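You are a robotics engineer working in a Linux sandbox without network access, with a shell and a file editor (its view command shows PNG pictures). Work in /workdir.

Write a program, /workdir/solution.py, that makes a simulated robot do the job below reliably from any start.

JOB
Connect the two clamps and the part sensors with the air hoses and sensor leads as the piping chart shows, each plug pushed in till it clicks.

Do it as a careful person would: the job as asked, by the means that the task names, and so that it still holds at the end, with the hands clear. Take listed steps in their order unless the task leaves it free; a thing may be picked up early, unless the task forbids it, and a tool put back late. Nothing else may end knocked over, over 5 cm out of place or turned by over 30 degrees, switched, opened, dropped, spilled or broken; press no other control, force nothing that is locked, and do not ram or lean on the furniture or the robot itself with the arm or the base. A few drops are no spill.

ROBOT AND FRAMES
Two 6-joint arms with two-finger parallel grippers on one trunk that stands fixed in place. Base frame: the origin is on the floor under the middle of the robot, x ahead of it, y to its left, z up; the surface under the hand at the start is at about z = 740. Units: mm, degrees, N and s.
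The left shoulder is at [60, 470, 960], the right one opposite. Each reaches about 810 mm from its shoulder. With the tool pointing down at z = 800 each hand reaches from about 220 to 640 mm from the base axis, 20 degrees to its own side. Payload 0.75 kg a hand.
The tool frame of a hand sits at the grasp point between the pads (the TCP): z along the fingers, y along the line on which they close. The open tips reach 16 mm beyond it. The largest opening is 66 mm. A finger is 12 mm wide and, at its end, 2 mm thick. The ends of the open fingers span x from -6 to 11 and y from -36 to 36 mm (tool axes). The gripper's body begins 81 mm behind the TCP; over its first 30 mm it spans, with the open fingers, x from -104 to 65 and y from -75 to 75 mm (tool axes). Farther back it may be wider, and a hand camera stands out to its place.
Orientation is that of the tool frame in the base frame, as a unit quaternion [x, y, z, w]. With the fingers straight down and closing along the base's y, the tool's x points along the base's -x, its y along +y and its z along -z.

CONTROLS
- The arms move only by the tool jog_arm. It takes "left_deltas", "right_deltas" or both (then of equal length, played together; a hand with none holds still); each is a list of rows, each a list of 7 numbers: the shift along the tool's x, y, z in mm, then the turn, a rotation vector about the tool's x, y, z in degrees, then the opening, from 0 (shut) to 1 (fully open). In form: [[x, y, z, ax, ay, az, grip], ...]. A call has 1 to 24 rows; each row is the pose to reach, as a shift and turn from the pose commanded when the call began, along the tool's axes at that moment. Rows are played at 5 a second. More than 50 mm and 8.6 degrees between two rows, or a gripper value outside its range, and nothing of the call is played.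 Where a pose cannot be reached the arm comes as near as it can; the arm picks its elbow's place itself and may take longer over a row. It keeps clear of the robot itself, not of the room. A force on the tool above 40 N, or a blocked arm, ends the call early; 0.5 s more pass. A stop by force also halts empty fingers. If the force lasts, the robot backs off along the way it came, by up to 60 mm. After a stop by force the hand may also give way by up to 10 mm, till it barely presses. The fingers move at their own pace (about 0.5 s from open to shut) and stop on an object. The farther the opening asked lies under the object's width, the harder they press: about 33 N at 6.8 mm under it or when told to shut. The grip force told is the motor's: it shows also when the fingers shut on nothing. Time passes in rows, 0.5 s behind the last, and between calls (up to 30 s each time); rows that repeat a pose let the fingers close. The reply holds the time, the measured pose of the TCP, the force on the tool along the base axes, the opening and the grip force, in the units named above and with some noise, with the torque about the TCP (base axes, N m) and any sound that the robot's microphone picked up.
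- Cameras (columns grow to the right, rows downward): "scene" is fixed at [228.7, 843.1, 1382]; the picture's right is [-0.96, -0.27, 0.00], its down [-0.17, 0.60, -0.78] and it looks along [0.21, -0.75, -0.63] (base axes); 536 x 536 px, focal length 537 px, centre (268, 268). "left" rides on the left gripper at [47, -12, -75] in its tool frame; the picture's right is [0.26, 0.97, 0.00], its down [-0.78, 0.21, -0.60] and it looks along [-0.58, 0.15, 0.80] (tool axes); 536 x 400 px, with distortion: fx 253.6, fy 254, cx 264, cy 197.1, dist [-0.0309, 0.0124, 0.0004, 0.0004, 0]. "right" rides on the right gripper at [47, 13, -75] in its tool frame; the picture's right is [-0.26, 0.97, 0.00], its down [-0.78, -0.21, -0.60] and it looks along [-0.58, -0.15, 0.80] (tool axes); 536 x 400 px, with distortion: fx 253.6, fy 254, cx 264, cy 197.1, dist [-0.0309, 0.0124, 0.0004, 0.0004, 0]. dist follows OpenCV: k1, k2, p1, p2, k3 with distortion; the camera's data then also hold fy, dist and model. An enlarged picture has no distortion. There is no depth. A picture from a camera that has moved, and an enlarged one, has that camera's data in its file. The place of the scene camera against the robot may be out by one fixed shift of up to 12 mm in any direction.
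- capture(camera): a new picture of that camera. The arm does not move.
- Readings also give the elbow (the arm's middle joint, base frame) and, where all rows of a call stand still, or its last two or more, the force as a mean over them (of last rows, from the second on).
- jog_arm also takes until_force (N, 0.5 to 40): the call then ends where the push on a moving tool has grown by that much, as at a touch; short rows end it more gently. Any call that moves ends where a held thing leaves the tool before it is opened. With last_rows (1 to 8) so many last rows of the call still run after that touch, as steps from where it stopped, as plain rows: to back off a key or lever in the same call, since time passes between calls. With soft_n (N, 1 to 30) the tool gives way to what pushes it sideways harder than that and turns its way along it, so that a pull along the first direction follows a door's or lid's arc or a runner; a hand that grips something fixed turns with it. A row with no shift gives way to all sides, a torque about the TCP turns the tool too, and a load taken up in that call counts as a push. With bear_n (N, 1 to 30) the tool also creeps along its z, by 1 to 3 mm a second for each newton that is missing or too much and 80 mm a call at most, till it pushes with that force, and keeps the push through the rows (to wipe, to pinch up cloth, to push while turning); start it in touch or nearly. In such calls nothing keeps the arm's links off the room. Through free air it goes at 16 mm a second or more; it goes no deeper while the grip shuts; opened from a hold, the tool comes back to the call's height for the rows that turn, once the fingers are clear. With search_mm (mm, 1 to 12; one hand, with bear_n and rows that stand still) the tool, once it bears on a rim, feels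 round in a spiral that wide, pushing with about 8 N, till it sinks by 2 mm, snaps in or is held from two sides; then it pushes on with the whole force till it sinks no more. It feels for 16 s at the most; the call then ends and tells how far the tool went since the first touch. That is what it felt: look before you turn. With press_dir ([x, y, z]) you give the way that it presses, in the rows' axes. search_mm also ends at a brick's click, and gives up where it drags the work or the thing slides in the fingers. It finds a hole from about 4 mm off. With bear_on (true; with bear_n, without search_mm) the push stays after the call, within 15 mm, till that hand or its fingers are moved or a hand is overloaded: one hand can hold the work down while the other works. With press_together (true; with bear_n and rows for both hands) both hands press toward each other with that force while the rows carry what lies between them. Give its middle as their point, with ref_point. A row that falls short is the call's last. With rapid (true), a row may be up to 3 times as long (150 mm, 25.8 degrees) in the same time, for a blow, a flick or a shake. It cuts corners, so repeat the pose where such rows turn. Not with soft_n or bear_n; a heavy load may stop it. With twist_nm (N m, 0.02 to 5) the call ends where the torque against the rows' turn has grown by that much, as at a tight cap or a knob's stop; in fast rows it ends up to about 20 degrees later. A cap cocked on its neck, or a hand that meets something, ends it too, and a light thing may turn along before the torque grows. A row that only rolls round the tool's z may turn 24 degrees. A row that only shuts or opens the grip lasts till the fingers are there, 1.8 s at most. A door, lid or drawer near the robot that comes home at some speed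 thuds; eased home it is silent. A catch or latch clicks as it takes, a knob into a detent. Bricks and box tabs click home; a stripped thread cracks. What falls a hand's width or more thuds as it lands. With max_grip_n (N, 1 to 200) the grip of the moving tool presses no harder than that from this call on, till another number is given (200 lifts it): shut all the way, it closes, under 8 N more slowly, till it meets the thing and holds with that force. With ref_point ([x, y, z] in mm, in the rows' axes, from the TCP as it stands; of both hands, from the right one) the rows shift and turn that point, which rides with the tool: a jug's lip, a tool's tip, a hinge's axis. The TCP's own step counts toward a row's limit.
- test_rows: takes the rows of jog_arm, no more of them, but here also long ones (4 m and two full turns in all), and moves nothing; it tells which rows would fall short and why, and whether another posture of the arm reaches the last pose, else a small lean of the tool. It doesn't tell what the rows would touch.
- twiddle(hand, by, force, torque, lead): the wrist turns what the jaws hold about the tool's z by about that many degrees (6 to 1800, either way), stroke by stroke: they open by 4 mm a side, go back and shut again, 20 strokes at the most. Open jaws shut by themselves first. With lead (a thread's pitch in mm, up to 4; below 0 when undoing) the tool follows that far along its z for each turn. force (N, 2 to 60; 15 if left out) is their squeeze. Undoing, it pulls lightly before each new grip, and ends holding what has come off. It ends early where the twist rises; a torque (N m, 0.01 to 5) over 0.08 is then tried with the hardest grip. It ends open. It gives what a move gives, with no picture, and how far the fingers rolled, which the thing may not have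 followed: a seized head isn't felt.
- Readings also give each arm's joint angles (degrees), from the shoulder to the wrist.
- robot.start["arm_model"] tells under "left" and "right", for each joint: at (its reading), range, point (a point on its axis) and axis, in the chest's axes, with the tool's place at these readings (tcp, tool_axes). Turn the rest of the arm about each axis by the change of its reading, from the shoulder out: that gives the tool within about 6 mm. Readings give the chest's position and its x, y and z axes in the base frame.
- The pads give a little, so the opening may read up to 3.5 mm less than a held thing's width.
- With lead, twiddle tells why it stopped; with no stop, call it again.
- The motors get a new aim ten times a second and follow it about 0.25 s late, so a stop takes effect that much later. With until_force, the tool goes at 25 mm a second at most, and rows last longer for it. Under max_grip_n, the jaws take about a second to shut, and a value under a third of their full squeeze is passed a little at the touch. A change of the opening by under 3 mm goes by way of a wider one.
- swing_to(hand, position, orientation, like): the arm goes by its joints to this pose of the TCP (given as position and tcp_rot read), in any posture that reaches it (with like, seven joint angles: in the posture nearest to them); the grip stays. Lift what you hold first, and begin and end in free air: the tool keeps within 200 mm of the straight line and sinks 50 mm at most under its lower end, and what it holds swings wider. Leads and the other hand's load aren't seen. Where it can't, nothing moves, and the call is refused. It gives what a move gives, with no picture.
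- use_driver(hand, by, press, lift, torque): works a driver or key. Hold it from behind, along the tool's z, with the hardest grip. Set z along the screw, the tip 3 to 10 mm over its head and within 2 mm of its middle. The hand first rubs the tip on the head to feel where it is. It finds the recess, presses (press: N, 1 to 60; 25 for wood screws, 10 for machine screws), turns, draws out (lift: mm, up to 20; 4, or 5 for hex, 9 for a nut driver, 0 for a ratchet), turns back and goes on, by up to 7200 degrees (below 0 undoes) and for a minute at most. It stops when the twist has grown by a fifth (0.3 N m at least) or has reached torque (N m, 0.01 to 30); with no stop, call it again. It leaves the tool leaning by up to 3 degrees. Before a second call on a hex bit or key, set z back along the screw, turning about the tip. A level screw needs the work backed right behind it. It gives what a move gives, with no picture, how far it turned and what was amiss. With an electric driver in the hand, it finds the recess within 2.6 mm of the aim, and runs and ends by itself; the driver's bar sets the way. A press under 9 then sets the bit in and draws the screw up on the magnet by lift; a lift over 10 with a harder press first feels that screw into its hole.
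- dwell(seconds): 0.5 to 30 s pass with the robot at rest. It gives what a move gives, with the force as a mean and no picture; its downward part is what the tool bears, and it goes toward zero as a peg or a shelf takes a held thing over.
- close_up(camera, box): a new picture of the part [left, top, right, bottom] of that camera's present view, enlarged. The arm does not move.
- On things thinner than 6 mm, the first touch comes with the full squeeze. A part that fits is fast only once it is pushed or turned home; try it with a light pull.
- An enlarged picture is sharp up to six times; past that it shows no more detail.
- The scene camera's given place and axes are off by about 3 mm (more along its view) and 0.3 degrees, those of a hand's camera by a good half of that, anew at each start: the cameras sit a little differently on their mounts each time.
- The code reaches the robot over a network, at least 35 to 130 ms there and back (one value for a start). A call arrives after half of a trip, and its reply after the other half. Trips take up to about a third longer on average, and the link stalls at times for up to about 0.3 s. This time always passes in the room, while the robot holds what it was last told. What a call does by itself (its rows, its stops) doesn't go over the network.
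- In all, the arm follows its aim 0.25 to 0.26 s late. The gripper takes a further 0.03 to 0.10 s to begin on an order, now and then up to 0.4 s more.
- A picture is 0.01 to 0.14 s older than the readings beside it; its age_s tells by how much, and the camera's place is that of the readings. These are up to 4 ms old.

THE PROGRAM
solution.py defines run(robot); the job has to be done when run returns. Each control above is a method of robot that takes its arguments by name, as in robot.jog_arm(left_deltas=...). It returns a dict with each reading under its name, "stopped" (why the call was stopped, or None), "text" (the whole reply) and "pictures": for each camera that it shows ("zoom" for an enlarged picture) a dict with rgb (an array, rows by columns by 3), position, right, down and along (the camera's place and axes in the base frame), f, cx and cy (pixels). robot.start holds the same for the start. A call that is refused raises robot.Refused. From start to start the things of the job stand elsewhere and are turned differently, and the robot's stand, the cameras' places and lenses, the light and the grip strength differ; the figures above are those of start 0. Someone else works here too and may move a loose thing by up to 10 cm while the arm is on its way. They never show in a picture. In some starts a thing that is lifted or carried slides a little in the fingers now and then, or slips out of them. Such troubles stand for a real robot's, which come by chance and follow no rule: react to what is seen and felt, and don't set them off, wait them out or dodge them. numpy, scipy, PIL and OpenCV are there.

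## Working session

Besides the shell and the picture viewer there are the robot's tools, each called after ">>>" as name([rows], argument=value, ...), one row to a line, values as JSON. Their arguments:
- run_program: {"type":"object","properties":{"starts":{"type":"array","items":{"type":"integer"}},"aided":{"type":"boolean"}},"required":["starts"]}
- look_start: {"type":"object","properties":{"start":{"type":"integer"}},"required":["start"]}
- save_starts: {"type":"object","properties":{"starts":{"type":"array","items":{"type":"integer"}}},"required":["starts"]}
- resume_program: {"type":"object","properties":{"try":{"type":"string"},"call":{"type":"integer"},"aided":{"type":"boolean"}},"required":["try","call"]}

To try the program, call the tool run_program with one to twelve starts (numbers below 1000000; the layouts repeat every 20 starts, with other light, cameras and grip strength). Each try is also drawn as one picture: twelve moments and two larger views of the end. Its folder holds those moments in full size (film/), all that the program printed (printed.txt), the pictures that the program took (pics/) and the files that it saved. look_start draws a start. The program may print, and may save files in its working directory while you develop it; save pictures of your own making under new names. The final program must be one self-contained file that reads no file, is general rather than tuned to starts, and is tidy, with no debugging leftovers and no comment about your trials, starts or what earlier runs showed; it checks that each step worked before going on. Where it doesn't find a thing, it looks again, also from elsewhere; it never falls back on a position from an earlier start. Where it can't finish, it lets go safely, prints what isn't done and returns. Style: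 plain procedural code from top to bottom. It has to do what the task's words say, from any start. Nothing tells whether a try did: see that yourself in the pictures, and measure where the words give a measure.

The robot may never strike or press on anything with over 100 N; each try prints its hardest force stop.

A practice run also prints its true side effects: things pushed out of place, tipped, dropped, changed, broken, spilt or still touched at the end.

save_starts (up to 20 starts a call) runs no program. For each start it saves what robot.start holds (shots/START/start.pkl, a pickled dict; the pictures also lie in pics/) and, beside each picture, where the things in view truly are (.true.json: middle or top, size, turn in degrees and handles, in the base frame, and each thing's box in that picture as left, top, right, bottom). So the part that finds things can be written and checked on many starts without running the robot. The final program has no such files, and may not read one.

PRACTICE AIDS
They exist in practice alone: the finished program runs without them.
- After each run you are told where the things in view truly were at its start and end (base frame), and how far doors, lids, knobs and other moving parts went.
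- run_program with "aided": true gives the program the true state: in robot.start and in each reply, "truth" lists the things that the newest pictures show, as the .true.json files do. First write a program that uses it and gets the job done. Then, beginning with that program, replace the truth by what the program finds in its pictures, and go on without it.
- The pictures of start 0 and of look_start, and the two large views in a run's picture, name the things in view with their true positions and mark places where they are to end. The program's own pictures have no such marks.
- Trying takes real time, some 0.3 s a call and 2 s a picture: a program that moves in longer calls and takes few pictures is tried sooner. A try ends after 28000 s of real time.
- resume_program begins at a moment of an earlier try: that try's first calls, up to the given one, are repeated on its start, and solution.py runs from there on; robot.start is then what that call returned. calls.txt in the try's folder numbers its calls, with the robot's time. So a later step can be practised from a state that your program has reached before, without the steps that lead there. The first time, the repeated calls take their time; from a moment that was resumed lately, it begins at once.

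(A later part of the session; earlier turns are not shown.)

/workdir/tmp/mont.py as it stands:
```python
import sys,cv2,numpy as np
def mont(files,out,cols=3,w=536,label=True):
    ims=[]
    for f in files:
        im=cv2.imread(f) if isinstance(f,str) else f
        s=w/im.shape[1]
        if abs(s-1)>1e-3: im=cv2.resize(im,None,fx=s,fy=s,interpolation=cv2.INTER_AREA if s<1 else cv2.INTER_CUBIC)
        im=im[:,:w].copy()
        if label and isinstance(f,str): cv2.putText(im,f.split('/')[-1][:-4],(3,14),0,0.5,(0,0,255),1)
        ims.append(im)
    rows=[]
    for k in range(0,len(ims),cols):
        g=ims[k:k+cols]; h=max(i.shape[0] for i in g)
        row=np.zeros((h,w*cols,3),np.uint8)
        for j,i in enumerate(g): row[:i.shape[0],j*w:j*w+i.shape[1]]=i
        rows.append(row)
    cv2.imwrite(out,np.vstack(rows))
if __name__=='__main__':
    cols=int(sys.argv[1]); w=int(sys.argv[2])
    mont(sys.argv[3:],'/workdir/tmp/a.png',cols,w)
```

```bash
cd /workdir; cat tmp/v.py tmp/t8.py; ls runs/022_start0/*.png | tr '\n' ' '; grep -A12 -E "c1(69|7[0-9]|8[0-9]|9[0-9]|6[0-9]) .*LINES" runs/022_start0/log.txt | grep -vE "drive|sight|swing" | cut -c1-170 | head -70
```

```text
import sys,pickle,cv2,glob
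sys.path.insert(0,'/workdir/tmp')
from mont import mont
cols=int(sys.argv[1]); w=int(sys.argv[2]); ims=[]
for a in sys.argv[3:]:
    if ':' in a: run,a=a.split(':')
    for n in a.split(','):
        if n.startswith('s'):
            f=glob.glob(f'/workdir/runs/{run}/s{int(n[1:]):04d}*.png')[0]; im=cv2.imread(f); t=f.split('/')[-1][:-4]
        else:
            p=pickle.load(open(f'/workdir/runs/{run}/v{int(n):03d}.pkl','rb')); im=p['rgb'][:,:,::-1].copy(); t=f"{n} {p['armname'][0]} {p['tag']}"
        cv2.putText(im,f"{run[-2:]} {t}",(3,14),0,0.5,(0,0,255),1); ims.append(im)
mont(ims,'/workdir/tmp/a.png',cols,w)
import sys,glob; sys.path.insert(0,'/workdir/dev'); sys.path.insert(0,'/workdir/tmp')
from dbg import *
from mont import mont
def mkcell(views):
    v=views[-1]; P=v.plate; return SimpleNamespace(plate=P,place=np.r_[P[:3,3],0],seated=list(getattr(v,'seated',[])))
ims=[]
for a in sys.argv[2:]:
    r,ns,*cs=a.split(':'); views=[load(f'runs/{r}/v{int(n):03d}.pkl') for n in ns.split(',')]; cell=mkcell(views)
    out=[v.rgb[:,:,::-1].astype(np.uint8).copy() for v in views]
    print(a,[getattr(v,'rims',0) for v in views],cell.seated)
    for c in cs or ['yellow']:
        t=time.time(); loose,seated=find_lines(cell,views,c); ends=loose+seated; ix=lambda e:[id(x) for x in ends].index(id(e))
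        for k,p in enumerate(ends): print('   ',k,p.socket or '',round(p.score,2),apply(inverse(cell.plate),p.point).round().astype(int).tolist(),p.axis.round(2).tolist(),'tr',round(p.course,1),*(() if p.mate is None else ('mate',ix(p.mate),round(join(p,p.mate),1))),*[(ix(o),round(float(w),1)) for o in ends if o is not p and o is not p.mate for w in [join(p,o)] if w>-5])
        for v,im in zip(views,out):
            for k,p in enumerate(ends):
                cv2.polylines(im,[project(v,np.array([p.trace[k][0][0] for k in range(1,16)])).round().astype(np.int32)],False,(0,0,255) if p.mate else (255,0,255),1)
                s=project(v,np.array([p.point+10*p.axis,p.point-28*p.axis])).round().astype(int).tolist()
                cv2.line(im,s[0],s[1],(0,255,0),1); cv2.putText(im,f'{k}',(s[0][0]+6,s[0][1]),0,0.5,(0,0,255),1)
    for v,im in zip(views,out): cv2.putText(im,f'{r[-2:]} {v.name} {v.armname[0]}',(3,14),0,0.5,(0,0,255),1)
    ims+=out
mont(ims,'tmp/a.png',int(sys.argv[1]),480)
runs/022_start0/film.png runs/022_start0/s0034_take.png runs/022_start0/s0065_take.png runs/022_start0/s0094_take.png runs/022_start0/s0125_take.png runs/022_start0/s0166_take.png runs/022_start0/s0210_trouble.png runs/022_start0/s0229_trouble.png runs/022_start0/s0248_trouble.png runs/022_start0/s0269_trouble.png runs/022_start0/s0277_take.png runs/022_start0/s0284_trouble.png runs/022_start0/s0303_take.png runs/022_start0/s0341_take.png runs/022_start0/s0348_trouble.png runs/022_start0/s0356_take.png runs/022_start0/s0386_take.png runs/022_start0/s0416_take.png runs/022_start0/s0446_take.png runs/022_start0/s0495_trouble.png runs/022_start0/s0517_trouble.png runs/022_start0/s0541_trouble.png runs/022_start0/s0565_trouble.png runs/022_start0/s0588_trouble.png runs/022_start0/s0597_take.png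 runs/022_start0/s0627_take.png runs/022_start0/s0656_take.png runs/022_start0/s0704_trouble.png runs/022_start0/s0724_trouble.png runs/022_start0/s0744_trouble.png runs/022_start0/s0751_take.png runs/022_start0/s0776_end.png [c165 v44 437s] LINES yellow [37, 38, 39, 40, 41, 42, 43, 44] 7.2s
[c165 v44 437s]      0  0.85 S [-114, 284, 8] [-0.27, 0.94, -0.2] tr 11.9
[c165 v44 437s]      1  0.78 S [-138, -260, 8] [-0.51, -0.83, -0.22] tr 11.8
[c165 v44 437s]      2  0.42 - [57, -19, 11] [-0.48, -0.22, -0.85] tr 7.9 (3, np.float64(0.7))
[c165 v44 437s]      3  0.34 - [59, 19, 14] [-0.44, -0.38, -0.82] tr 8.2 (2, np.float64(0.7))
[c165 v44 437s] TAKE left ARM [-114, 284, 8] [-0.27, 0.94, -0.2] cost 2.6 left 68.0 [-0.25, 0.13, 0.96] t 288.1
[c169 v45 451s]   near (array([-2. , -1.2,  0.3]), 3) 0.2s
[c169 v45 451s]   room 11.0
--
[c195 v50 521s] LINES yellow [49, 50] 1.7s
[c195 v50 521s]      0  0.31 S [63, -11, 53] [0.77, -0.59, -0.22] tr 13.1 mate 3 24.8
[c195 v50 521s]      1  0.31 S [-57, 341, 20] [-0.98, 0.21, 0.0] tr 9.5 mate 2 11.1
[c195 v50 521s]      2  0.27 S [-44, 222, 95] [-0.17, -0.98, 0.07] tr 10.0 mate 1 11.1
[c195 v50 521s]      3 left ARM 1.0 - [-40, 265, 52] [-0.0, -0.0, -1.0] tr 12.0 mate 0 24.8
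[c197 v51 529s] LINES yellow [49, 50, 51] 2.4s
[c197 v51 529s]      0  0.32 S [-58, 342, 18] [-0.99, 0.12, -0.02] tr 10.5 (2, np.float64(10.7))
[c197 v51 529s]      1  0.31 S [63, -11, 53] [0.77, -0.59, -0.22] tr 13.1 mate 3 24.6
[c197 v51 529s]      2  0.28 S [-45, 229, 82] [-0.11, -0.99, -0.0] tr 11.6 (0, np.float64(10.7))
[c197 v51 529s]      3 left ARM 1.0 - [-40, 265, 52] [-0.0, -0.0, -1.0] tr 11.6 mate 1 24.6
[c201 v53 543s] LINES yellow [49, 50, 51, 52, 53] 4.3s
[c201 v53 543s]      0  0.31 S [63, -11, 53] [0.77, -0.59, -0.22] tr 13.1 mate 1 25.3
[c201 v53 543s]      1 left ARM 1.0 - [-40, 265, 52] [-0.0, -0.0, -1.0] tr 12.2 mate 0 25.3
```

```bash
cd /workdir; python3 tmp/v.py 3 520 022_start0:s34,s65,s94,s125,s166,s210,37,38,39
```

```text
(no output)
```

View /workdir/tmp/a.png

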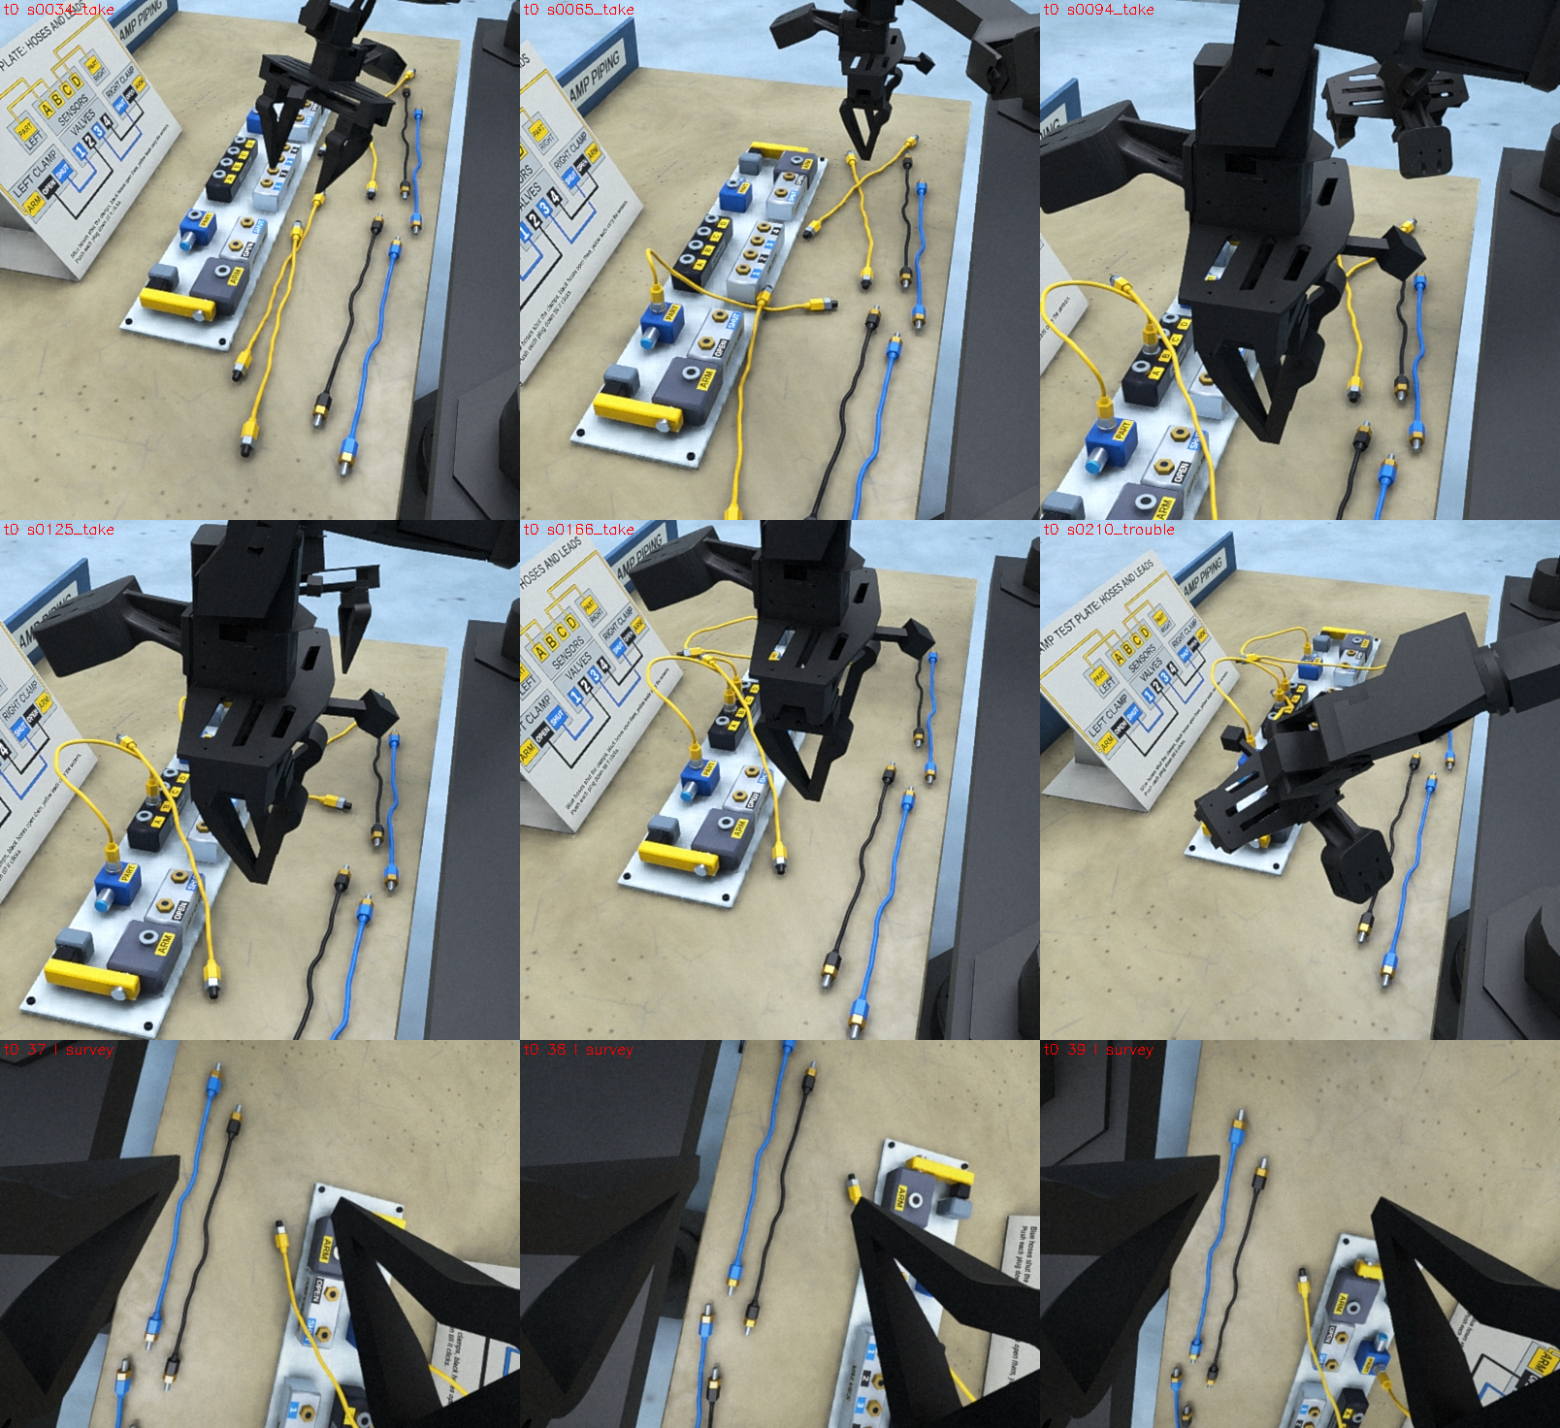

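```bash
cd /workdir; python3 tmp/v.py 3 520 022_start0:s446,s495,s704,s776 022_start2:s34,s377,s420,s595,s754
```

```text
(no output)
```

View /workdir/tmp/a.png

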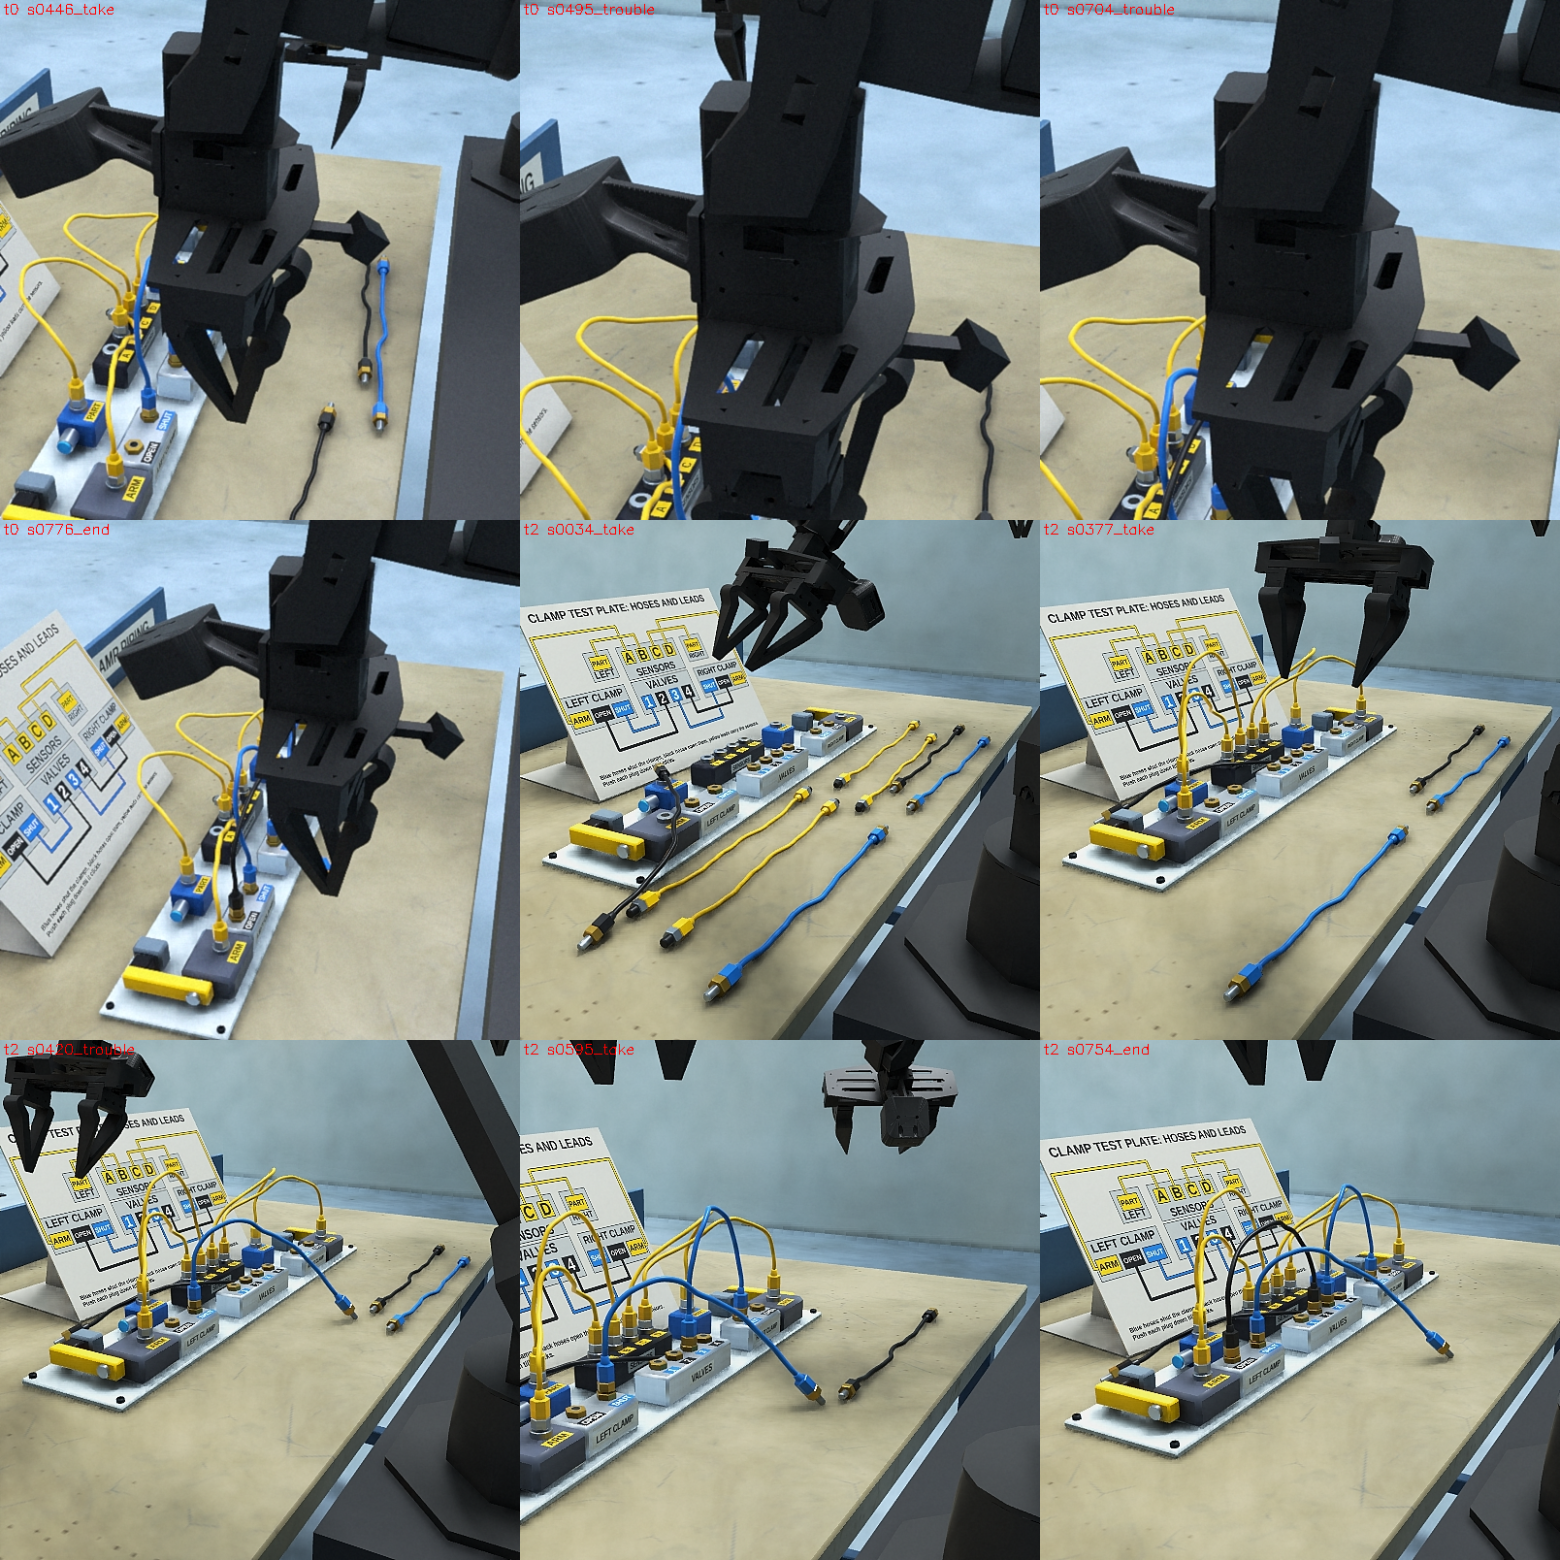

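```bash
cd /workdir; cat > tmp/lg.sh <<'E'
#!/bin/bash
# lg.sh run from to [pattern]
awk -v a=$2 -v b=$3 '{c=substr($1,3)+0; if(c>=a&&c<=b) print}' /workdir/runs/$1/log.txt | grep -vE "${4:-drive|sight|swing}" | sed -E 's/^\[c([0-9]+) v([0-9]+) [0-9]+s\]/\1 v\2/; s/np.float64//g; s/array//g' | cut -c1-${5:-170}
E
chmod +x tmp/lg.sh; tmp/lg.sh 022_start2 400 412; tmp/lg.sh 022_start0 470 482;  tmp/lg.sh 022_start4 480 492; tmp/lg.sh 022_start3 480 495
```

```text
404 v95 LINES blue [94, 95] 1.3s
404 v95      0  0.31 - [-88, 139, 100] [-0.94, -0.35, -0.01] tr 12.5 (2, (21.1)) (4, (0.8))
404 v95      1  0.29 - [-263, 17, 92] [0.04, 0.71, -0.71] tr 7.2 (3, (5.1))
404 v95      2  0.28 - [-197, -17, 10] [-0.62, -0.41, -0.66] tr 10.9 mate 4 23.1 (0, (21.1))
404 v95      3  0.26 - [-278, -273, 85] [-0.04, -1.0, 0.04] tr 8.0 (1, (5.1))
404 v95      4 left SHUT 1.0 - [-40, 157, 52] [-0.0, -0.0, -1.0] tr 12.7 mate 2 23.1 (0, (0.8))
406 v96 LINES blue [94, 95, 96] 2.2s
406 v96      0  0.29 - [-263, 17, 92] [0.04, 0.71, -0.71] tr 7.2 (3, (5.1))
406 v96      1  0.28 - [-197, -17, 10] [-0.63, -0.42, -0.65] tr 13.1 mate 4 24.3
406 v96      2  0.28 - [-89, 26, 107] [0.97, 0.04, 0.23] tr 10.3
406 v96      3  0.26 - [-278, -273, 85] [-0.04, -1.0, 0.04] tr 8.0 (0, (5.1))
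406 v96      4 left SHUT 1.0 - [-40, 157, 52] [-0.0, -0.0, -1.0] tr 12.3 mate 1 24.3
410 v98 LINES blue [94, 95, 96, 97, 98] 3.6s
410 v98      0  0.29 - [-263, 17, 92] [0.04, 0.71, -0.71] tr 7.2 (3, (5.1))
410 v98      1  0.28 - [-197, -17, 10] [-0.62, -0.42, -0.66] tr 13.5 mate 4 25.5
410 v98      2  0.28 - [-89, 26, 107] [0.97, 0.04, 0.23] tr 10.6
410 v98      3  0.26 - [-278, -273, 85] [-0.04, -1.0, 0.04] tr 8.0 (0, (5.1))
410 v98      4 left SHUT 1.0 - [-40, 157, 52] [-0.0, -0.0, -1.0] tr 12.4 mate 1 25.5
476 v132 LINES blue [131, 132] 1.4s
476 v132      0  0.53 - [-62, 119, 95] [-0.5, -0.86, -0.06] tr 8.8
476 v132      1  0.36 - [-61, -129, 76] [-0.47, 0.61, -0.63] tr 11.2 (3, (2.7))
476 v132      2  0.35 - [-27, 162, 10] [-0.84, -0.36, -0.4] tr 1.3
476 v132      3 right SHUT 1.0 - [-40, -157, 52] [-0.0, -0.0, -1.0] tr 12.1 (1, (2.7))
478 v133 LINES blue [131, 132, 133] 2.6s
478 v133      0  0.36 - [-61, 120, 93] [-0.51, -0.85, -0.15] tr 9.5
478 v133      1  0.3 - [-52, 123, 116] [-0.23, -0.34, -0.91] tr 5.5
478 v133      2  0.28 - [-60, -129, 75] [-0.46, 0.64, -0.61] tr 11.0 (4, (1.4))
478 v133      3  0.28 - [21, 141, 96] [0.51, -0.67, -0.54] tr 7.0
478 v133      4 right SHUT 1.0 - [-40, -157, 52] [-0.0, -0.0, -1.0] tr 12.0 (2, (1.4))
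490 v127 LINES black [126, 127] 1.5s
490 v127      0  0.86 - [-221, -16, 10] [0.04, 1.0, -0.03] tr 8.3
490 v127      1  0.47 - [-26, 216, 10] [-0.82, -0.49, -0.29] tr 6.2
490 v127      2 left OPEN 1.0 - [-40, 210, 52] [-0.0, -0.0, -1.0] tr 9.6
492 v128 LINES black [126, 127, 128] 2.8s
492 v128      0  0.83 S [-220, -16, 7] [0.01, 1.0, 0.0] tr 11.4
492 v128      1  0.31 - [-26, 215, 11] [-0.82, -0.5, -0.28] tr 6.7
492 v128      2  0.26 S [-46, 29, 54] [0.82, 0.56, -0.14] tr 3.8 (3, (10.3))
492 v128      3 left OPEN 1.0 - [-40, 210, 52] [-0.0, -0.0, -1.0] tr 11.8 (2, (10.3))
480 v107 SEATED left OPEN t 750.4
488 v109 LINES black [108, 109] 1.0s
488 v109      0  0.27 - [-19, 287, 61] [-0.7, 0.54, -0.47] tr 6.3
488 v109      1  0.26 - [102, 170, 10] [1.0, -0.03, 0.08] tr 5.9 mate 2 13.6
488 v109      2 left OPEN 1.0 - [-40, 210, 52] [-0.0, -0.0, -1.0] tr 11.8 mate 1 13.6
490 v110 LINES black [108, 109, 110] 2.0s
490 v110      0 left OPEN 1.0 - [-40, 210, 52] [-0.0, -0.0, -1.0] tr 13.0
494 v112 LINES black [108, 109, 110, 111, 112] 4.1s
494 v112      0  0.28 - [-128, 329, 136] [0.64, 0.71, 0.3] tr -2.2
494 v112      1 left OPEN 1.0 - [-40, 210, 52] [-0.0, -0.0, -1.0] tr 12.5
```

```bash
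cd /workdir; timeout 200 python3 tmp/t8.py 3 022_start2:94,95,96:blue 022_start0:131,132,133:blue 022_start4:126,127,128:black 022_start3:108,109,110:black | cut -c1-150 | head -5
```

```text
022_start2:94,95,96:blue [167, 143, 297] ['left PART', 'B', 'right PART', 'C', 'left ARM', 'A', 'right ARM', 'D', 'left SHUT']
    0  0.29 [-263, 17, 92] [0.04, 0.71, -0.71] tr 7.2 (3, 5.1)
    1  0.28 [-197, -17, 10] [-0.63, -0.42, -0.65] tr 13.1 mate 4 24.3
    2  0.28 [-89, 26, 107] [0.97, 0.04, 0.23] tr 10.3
    3  0.26 [-278, -273, 85] [-0.04, -1.0, 0.04] tr 8.0 (0, 5.1)
```

View /workdir/tmp/a.png

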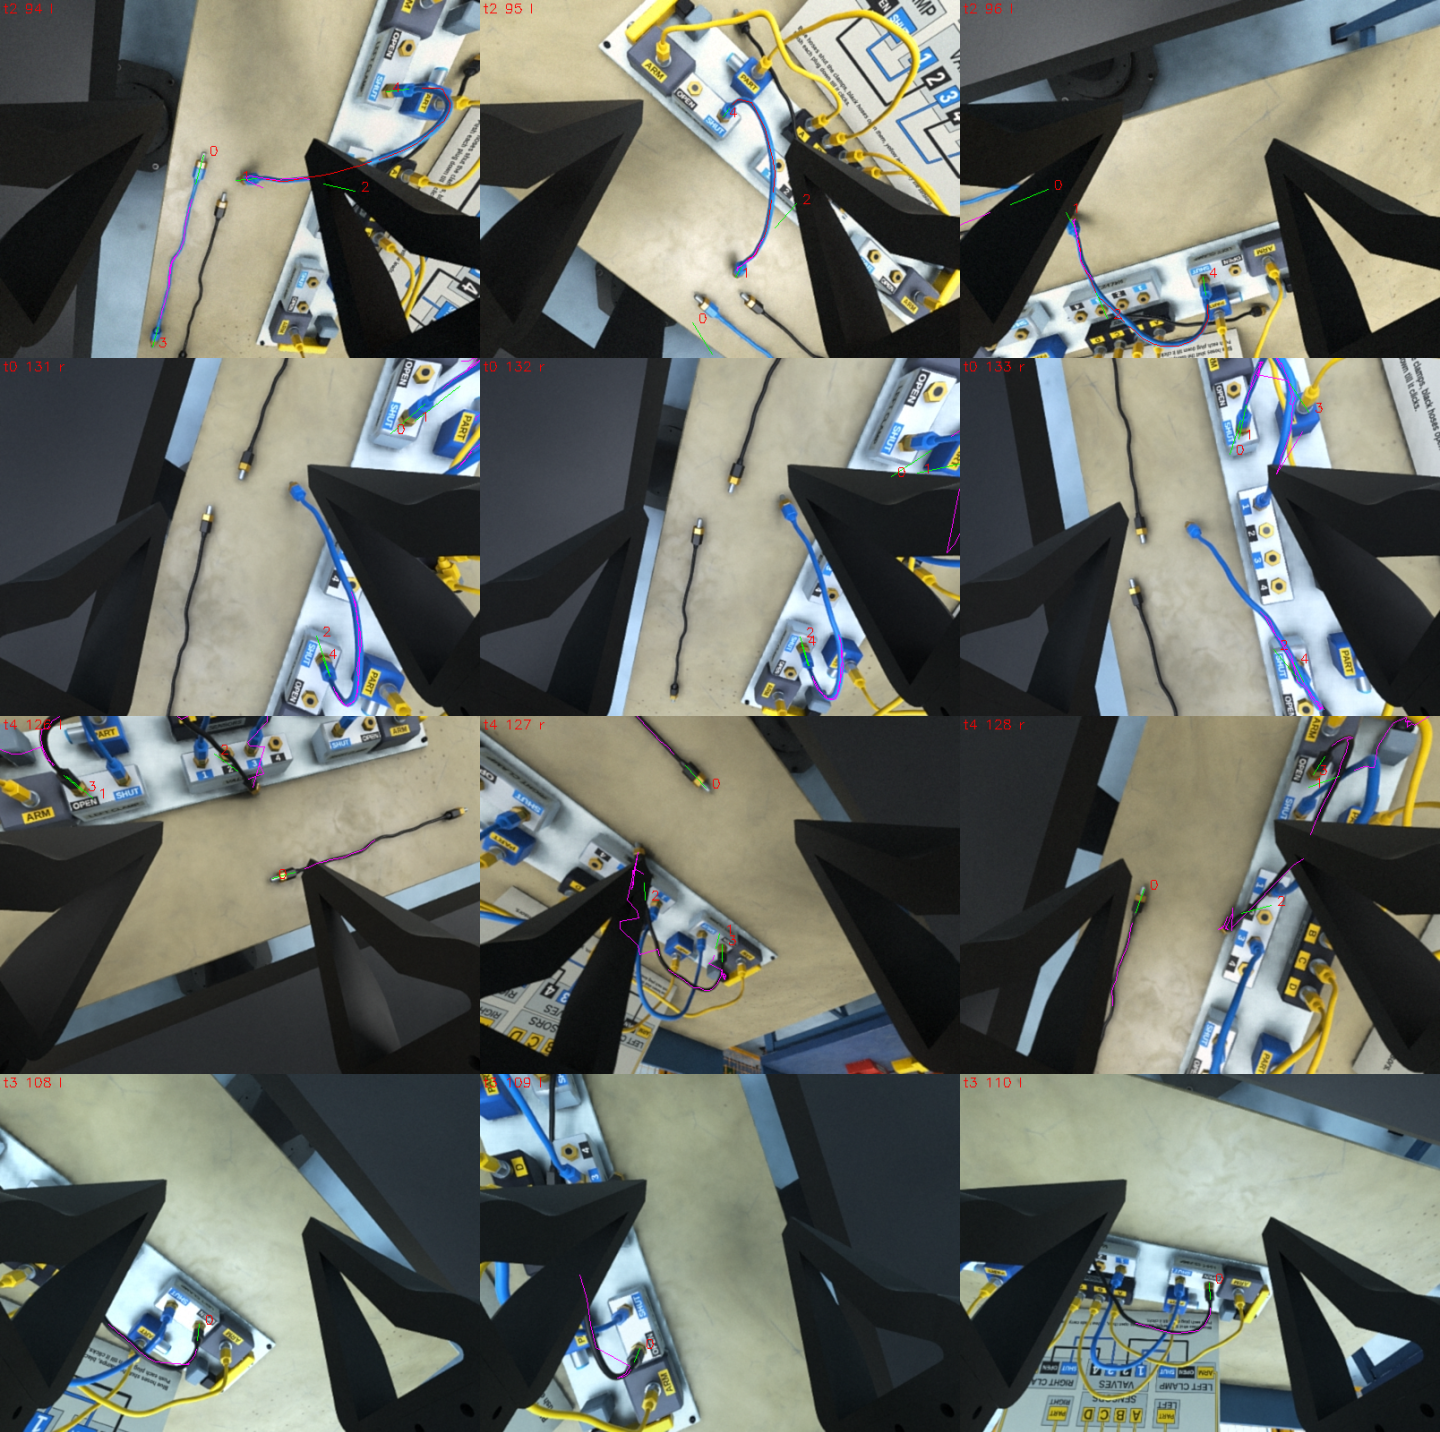

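```bash
cd /workdir; python3 tmp/v.py 3 520 022_start14:s34,s318,s390,s803 022_start17:s35,s278,s305,s316,s336
```

```text
(no output)
```

View /workdir/tmp/a.png

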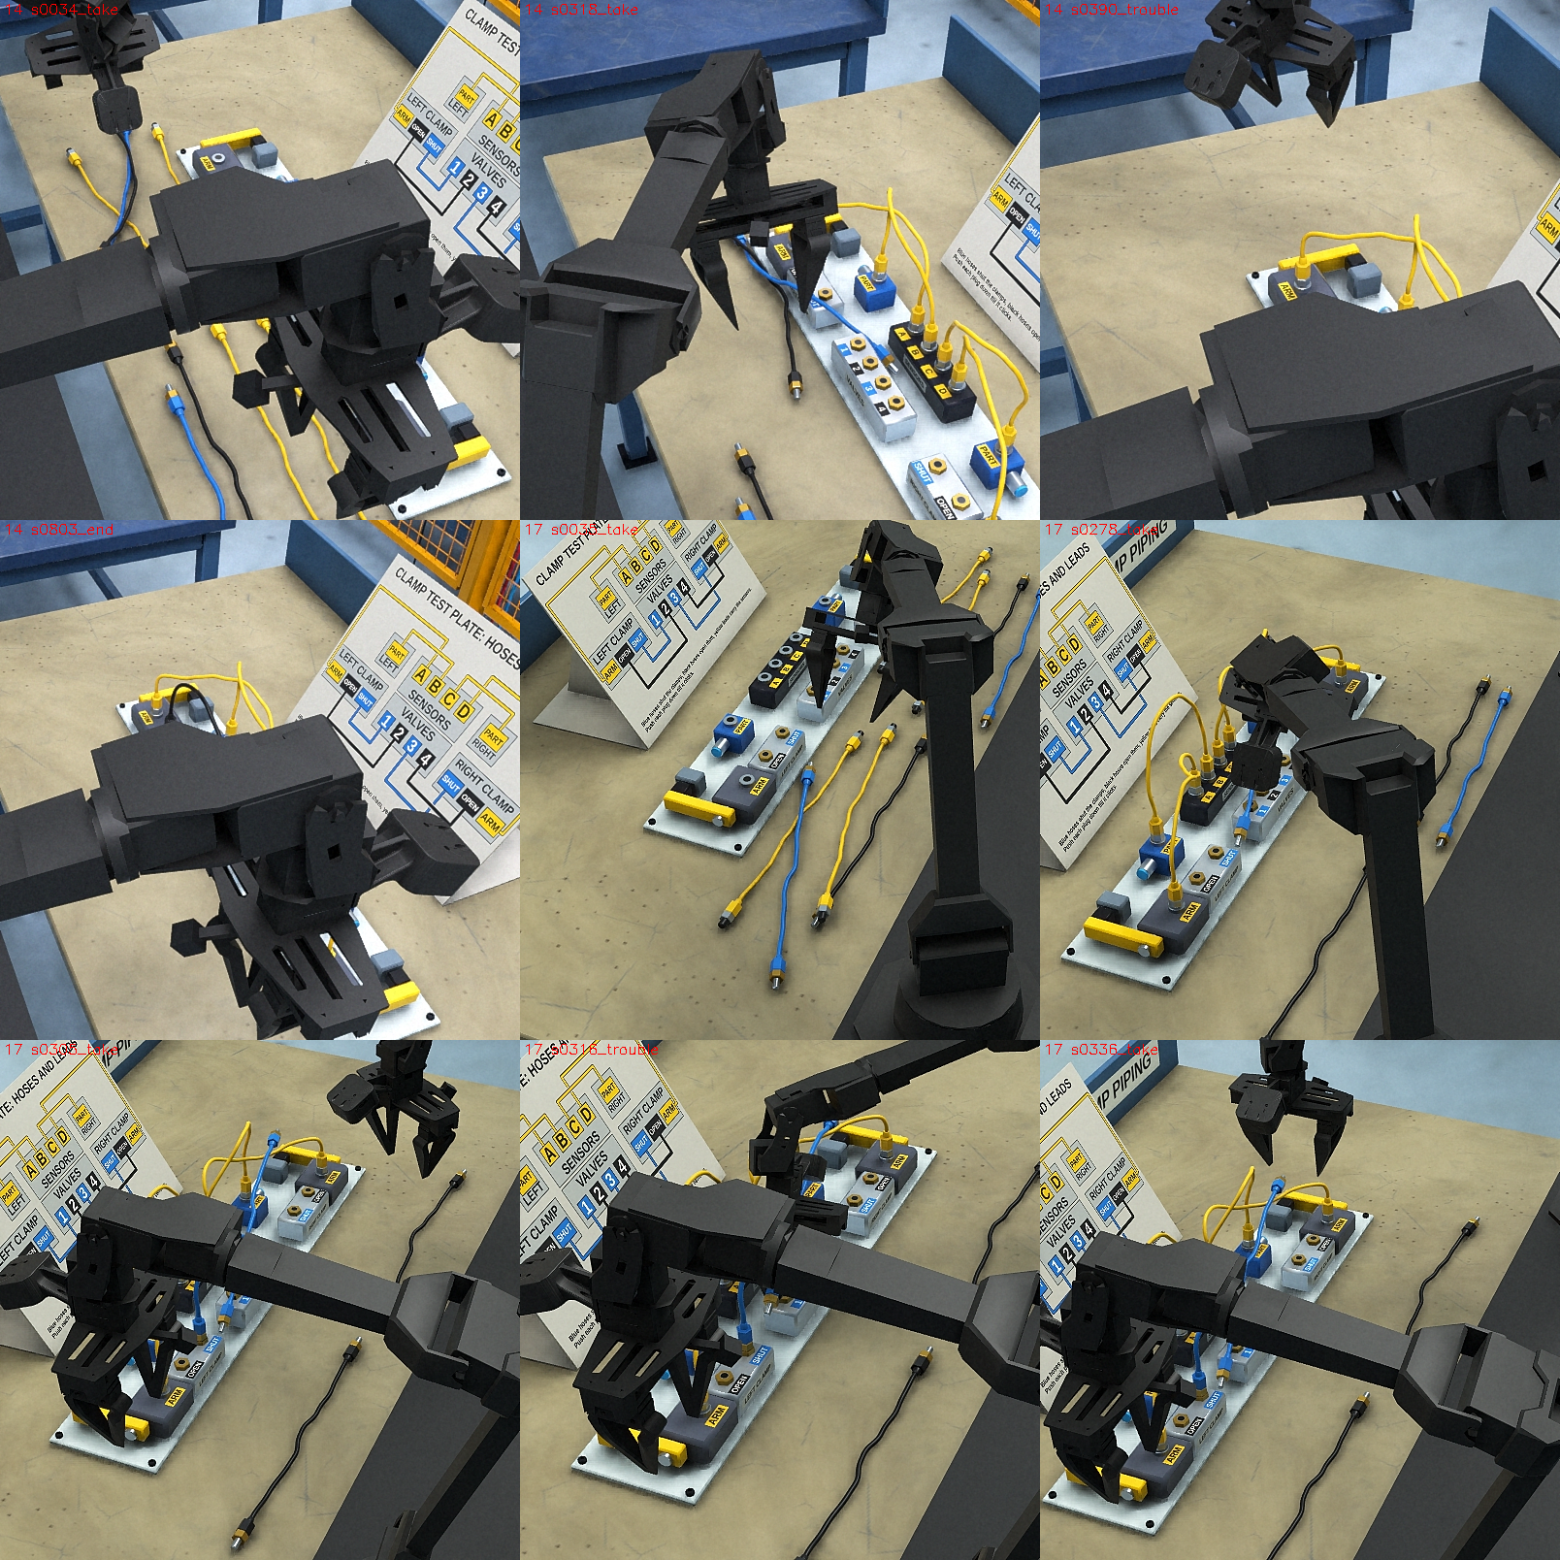

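```bash
cd /workdir; tmp/lg.sh 022_start2 33 100 "sight|swing|^.{14,20}     [0-9]" 190 | grep -v "v1[5-6] " | sed -E "s/dq \[[^]]*\] //" | head -75
```

```text
33 v13 LINES yellow [11, 12, 13] 2.9s
33 v13 TAKE left PART [-162, 427, 8] [0.02, 1.0, -0.01] cost 1.9 left 56.0 [0.0, 0.01, 1.0] t 71.5
35 v13   drive left [399.0, 430.0, 793.0] len 224 err [-0.1, -1.2, 0.1] q [-24.0, 27.0, 116.0, 37.0, 57.0, 41.0] F [1.0, -1.6, 2.2]
36 v14   near (([-0.8, -1.6,  1.9]), 2) 0.2s
36 v14   room 23.0
37 v14   drive left [399.0, 443.0, 772.0] len 25 err [-0.3, 0.7, -0.1] q [-22.0, 30.0, 117.0, 40.0, 55.0, 38.0] F [2.0, -0.9, 2.0]
38 v14   drive left [399.0, 453.0, 757.0] len 18 err [-0.3, 0.1, 0.6] q [-21.0, 32.0, 117.0, 41.0, 53.0, 37.0] F [0.4, -0.1, 2.0]
40 v14   reply jog_arm stopped in row 6 (left hand): the held thing left the tool; the commanded pose is now the measured one | heard None []
40 v14 TROUBLE Trouble('the left arm was stopped: stopped in row 6 (left hand): the held thing left the tool; the commanded pose is now the measured one')
44 v14   drive left [398.0, 428.0, 834.0] len 45 err [-1.1, 0.9, -0.2] q [-24.0, 22.0, 115.0, 33.0, 64.0, 45.0] F [-0.3, 0.9, -4.2]
45 v14   drive left [308.0, 281.0, 1000.0] len 240 err [-0.5, -0.7, -0.7] q [-52.0, 10.0, 97.0, 23.0, 103.0, 38.0] F [-3.0, 5.4, -1.9]
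50 v17 LINES yellow [15, 16, 17] 2.8s
50 v17 TAKE left PART [-162, 44, 10] [0.04, -1.0, -0.03] cost 2.1 left 56.0 [0.0, -0.03, 1.0] t 95.8
53 v17   drive left [401.0, 145.0, 795.0] len 211 err [1.4, -0.0, 1.2] q [-33.0, 30.0, 108.0, -53.0, 33.0, -82.0] F [1.5, 0.2, 1.8]
54 v18   near (([-1.2, -0.7, -0.6]), 3) 0.2s
54 v18   room 23.0
55 v18   drive left [401.0, 131.0, 771.0] len 30 err [0.4, 1.3, -1.8] q [-34.0, 36.0, 106.0, -60.0, 32.0, -74.0] F [-4.2, 2.8, 2.8]
56 v18   drive left [401.0, 121.0, 756.0] len 17 err [-0.2, -0.6, 0.8] q [-35.0, 38.0, 104.0, -61.0, 32.0, -73.0] F [-4.5, 3.3, 2.7]
58 v18   drive left [402.0, 120.0, 796.0] len 40 err [-1.3, 0.5, 1.3] q [-35.0, 32.0, 105.0, -54.0, 35.0, -81.0] F [5.9, -4.3, -4.9]
59 v19   held 0.8 [25.  -0.3 24.8] [56.  -0.3] w 16.4
61 v19   drive left [597.0, 215.0, 839.0] len 223 err [0.6, -1.9, 0.3] q [-37.0, 41.0, 89.0, 83.0, 38.0, -113.0] F [-5.3, 4.1, 3.5]
61 v19 INSERT left PART t 122.4
62 v20   held 0.78 [24.5 -0.5 25.4] [56.5 -0.7] w 16.4
62 v20   socket 0.37 (([-1.4, -0.8, -1.9]), 'TIP', ([ 2.7, -1.3, 15.2]))
63 v20   drive left [595.0, 214.0, 832.0] len 8 err [2.9, -0.6, 7.0] q [-38.0, 42.0, 90.0, 87.0, 39.0, -116.0] F [1.6, -0.7, 5.5]
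64 v20    inch 5 tip [3.4, -0.6, 14.9] tilt [1.3, 0.2] F [-0.1, 0.8, 8.9]
65 v21   held 0.74 [24.4 -0.5 25. ] [56.4 -0.7] w 16.4
65 v21   socket 0.38 (([-1.7, -0.9, -1.8]), 'TIP', ([ 3.4, -0.5, 15. ]))
66 v21    inch 3 tip [3.7, -0.6, 14.9] tilt [1.7, 0.1] F [-5.2, 3.4, 17.3]
67 v21    inch 2 tip [4.1, -0.8, 14.8] tilt [2.2, 0.2] F [-7.1, 5.4, 21.9]
68 v21    inch 1.5 tip [4.4, -1.1, 14.7] tilt [2.2, 0.0] F [-8.8, 5.3, 23.5]
69 v21    inch 1.5 tip [4.6, -1.3, 14.7] tilt [2.1, -0.4] F [-7.8, 7.1, 23.7]
70 v21    bear 5 [-0.0, 0.0, -1.5] tip [11.9, -0.1, 12.2] tilt [1.9, -1.3] F [-6.3, 6.7, 26.3]
71 v22   held 0.8 [24.9  0.1 20. ] [68.1 -0. ] w 16.4
71 v22   socket 0.45 (([-1.4, -0.9, -2.1]), 'TIP', ([ 7.1, -0.5, 14.9]))
72 v22    bear 5 [-1.5, 0.1, -1.5] tip [10.6, -0.2, 13.4] tilt [2.5, -0.9] F [0.2, 0.9, 25.9]
73 v22    bear 5 [-3.0, 0.0, -1.5] tip [7.4, -1.0, 11.1] tilt [2.0, -1.0] F [-2.2, 5.0, 27.6]
74 v22    bear 5 [-3.0, 0.4, -1.5] tip [7.2, -1.2, 11.1] tilt [1.7, -1.1] F [-3.7, 5.6, 28.9]
76 v22   drive left [600.0, 212.0, 835.0] len 4 err [-0.1, 0.1, -3.4] q [-40.0, 47.0, 88.0, 100.0, 50.0, -135.0] F [2.4, -0.8, 7.9]
77 v23   held 0.76 [22.  -0.3 17.5] [70.5 -0.3] w 16.4
77 v23   socket 0.43 (([-1.3, -0.9, -2.2]), 'TIP', ([ 6. , -1.9, 15.2]))
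78 v23   drive left [594.0, 213.0, 824.0] len 10 err [4.5, -1.4, 6.7] q [-41.0, 49.0, 88.0, 102.0, 54.0, -135.0] F [0.8, 2.2, 20.3]
79 v23    inch 5 tip [4.6, -1.5, 14.8] tilt [1.4, -0.2] F [3.1, -1.2, 22.1]
80 v24   held 0.71 [22.  -0.3 18. ] [70.4 -0.6] w 16.4
80 v24   socket 0.44 (([-1.3, -0.9, -2.5]), 'TIP', ([ 5. , -1.4, 15. ]))
81 v24    inch 3 tip [4.6, -1.5, 14.8] tilt [2.1, -0.3] F [5.3, -3.3, 23.4]
82 v24    inch 2 tip [4.2, -1.7, 14.4] tilt [2.2, -0.1] F [5.3, -3.7, 25.1]
83 v24    inch 1.5 tip [2.9, -1.9, 12.5] tilt [1.5, 0.2] F [4.6, -2.1, 24.8]
84 v24    inch 1.5 tip [1.8, -2.1, 10.3] tilt [1.1, 0.0] F [5.8, -3.9, 24.7]
85 v24    bear 5 [-0.0, 0.0, -1.5] tip [1.8, -2.0, 6.9] tilt [0.9, -0.2] F [-2.8, 2.2, 28.6]
86 v25   held 0.33 [16.5 -0.2 13.4] [73.5 -1.1] w 16.1
86 v25   socket 0.48 (([-1.1, -0.9, -2.9]), 'TIP', ([-0.9, -2.6, 13.9]))
87 v25    bear 5 [0.5, 1.4, -1.5] tip [2.1, -1.2, 10.7] tilt [1.3, -0.3] F [-5.9, 5.1, 32.5]
88 v25    bear 5 [-2.6, 1.5, -1.5] tip [2.4, -1.2, 10.7] tilt [1.4, -0.4] F [-3.4, 1.7, 32.5]
89 v25    bear 5 [-2.7, 1.4, -1.5] tip [2.4, -1.2, 10.4] tilt [1.4, -0.4] F [-3.4, 2.7, 32.6]
91 v25   drive left [596.0, 211.0, 824.0] len 5 err [-3.7, 1.7, -4.7] q [-41.0, 50.0, 90.0, 106.0, 55.0, -139.0] F [7.5, -4.5, 10.2]
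92 v26   held 0.37 [ 9.5  0.2 14.7] [66.   1.6] w 15.9
92 v26   socket 0.45 (([-1.7, -0.8, -2.5]), 'TIP', ([ 0.8,  0.9, 15.9]))
93 v26   drive left [593.0, 213.0, 812.0] len 7 err [1.1, 2.0, 8.1] q [-40.0, 47.0, 90.0, 99.0, 48.0, -135.0] F [0.2, 0.5, 17.2]
94 v26    inch 5 tip [2.8, 1.7, 15.8] tilt [0.4, -0.4] F [-6.9, 4.8, 27.5]
95 v27   held 0.4 [ 9.5  0.1 14.9] [68.4  1.9] w 15.9
95 v27   socket 0.5 (([-1. , -0.9, -2.7]), 'TIP', ([ 2.3,  1.7, 15.8]))
96 v27    inch 3 tip [3.1, 0.7, 15.2] tilt [-0.1, -0.3] F [-3.8, 3.5, 32.2]
97 v27    inch 2 tip [3.7, 0.1, 15.1] tilt [1.2, -0.8] F [-3.4, 4.8, 31.0]
98 v27    inch 1.5 tip [3.9, -0.1, 15.1] tilt [1.3, -0.3] F [-1.6, 1.6, 29.0]
99 v27    inch 1.5 tip [4.2, -0.5, 15.1] tilt [1.4, -0.4] F [0.3, -0.3, 29.3]
100 v27   reply jog_arm stopped in row 4 (left hand): the force on the tool passed its limit at 40 N (the readings are from after the stop); the commanded pose is now the measured one | hear
100 v27 TROUBLE Trouble('the left arm was stopped: stopped in row 4 (left hand): the force on the tool passed its limit at 40 N (the readings are from after the stop); the commanded pose is 
```

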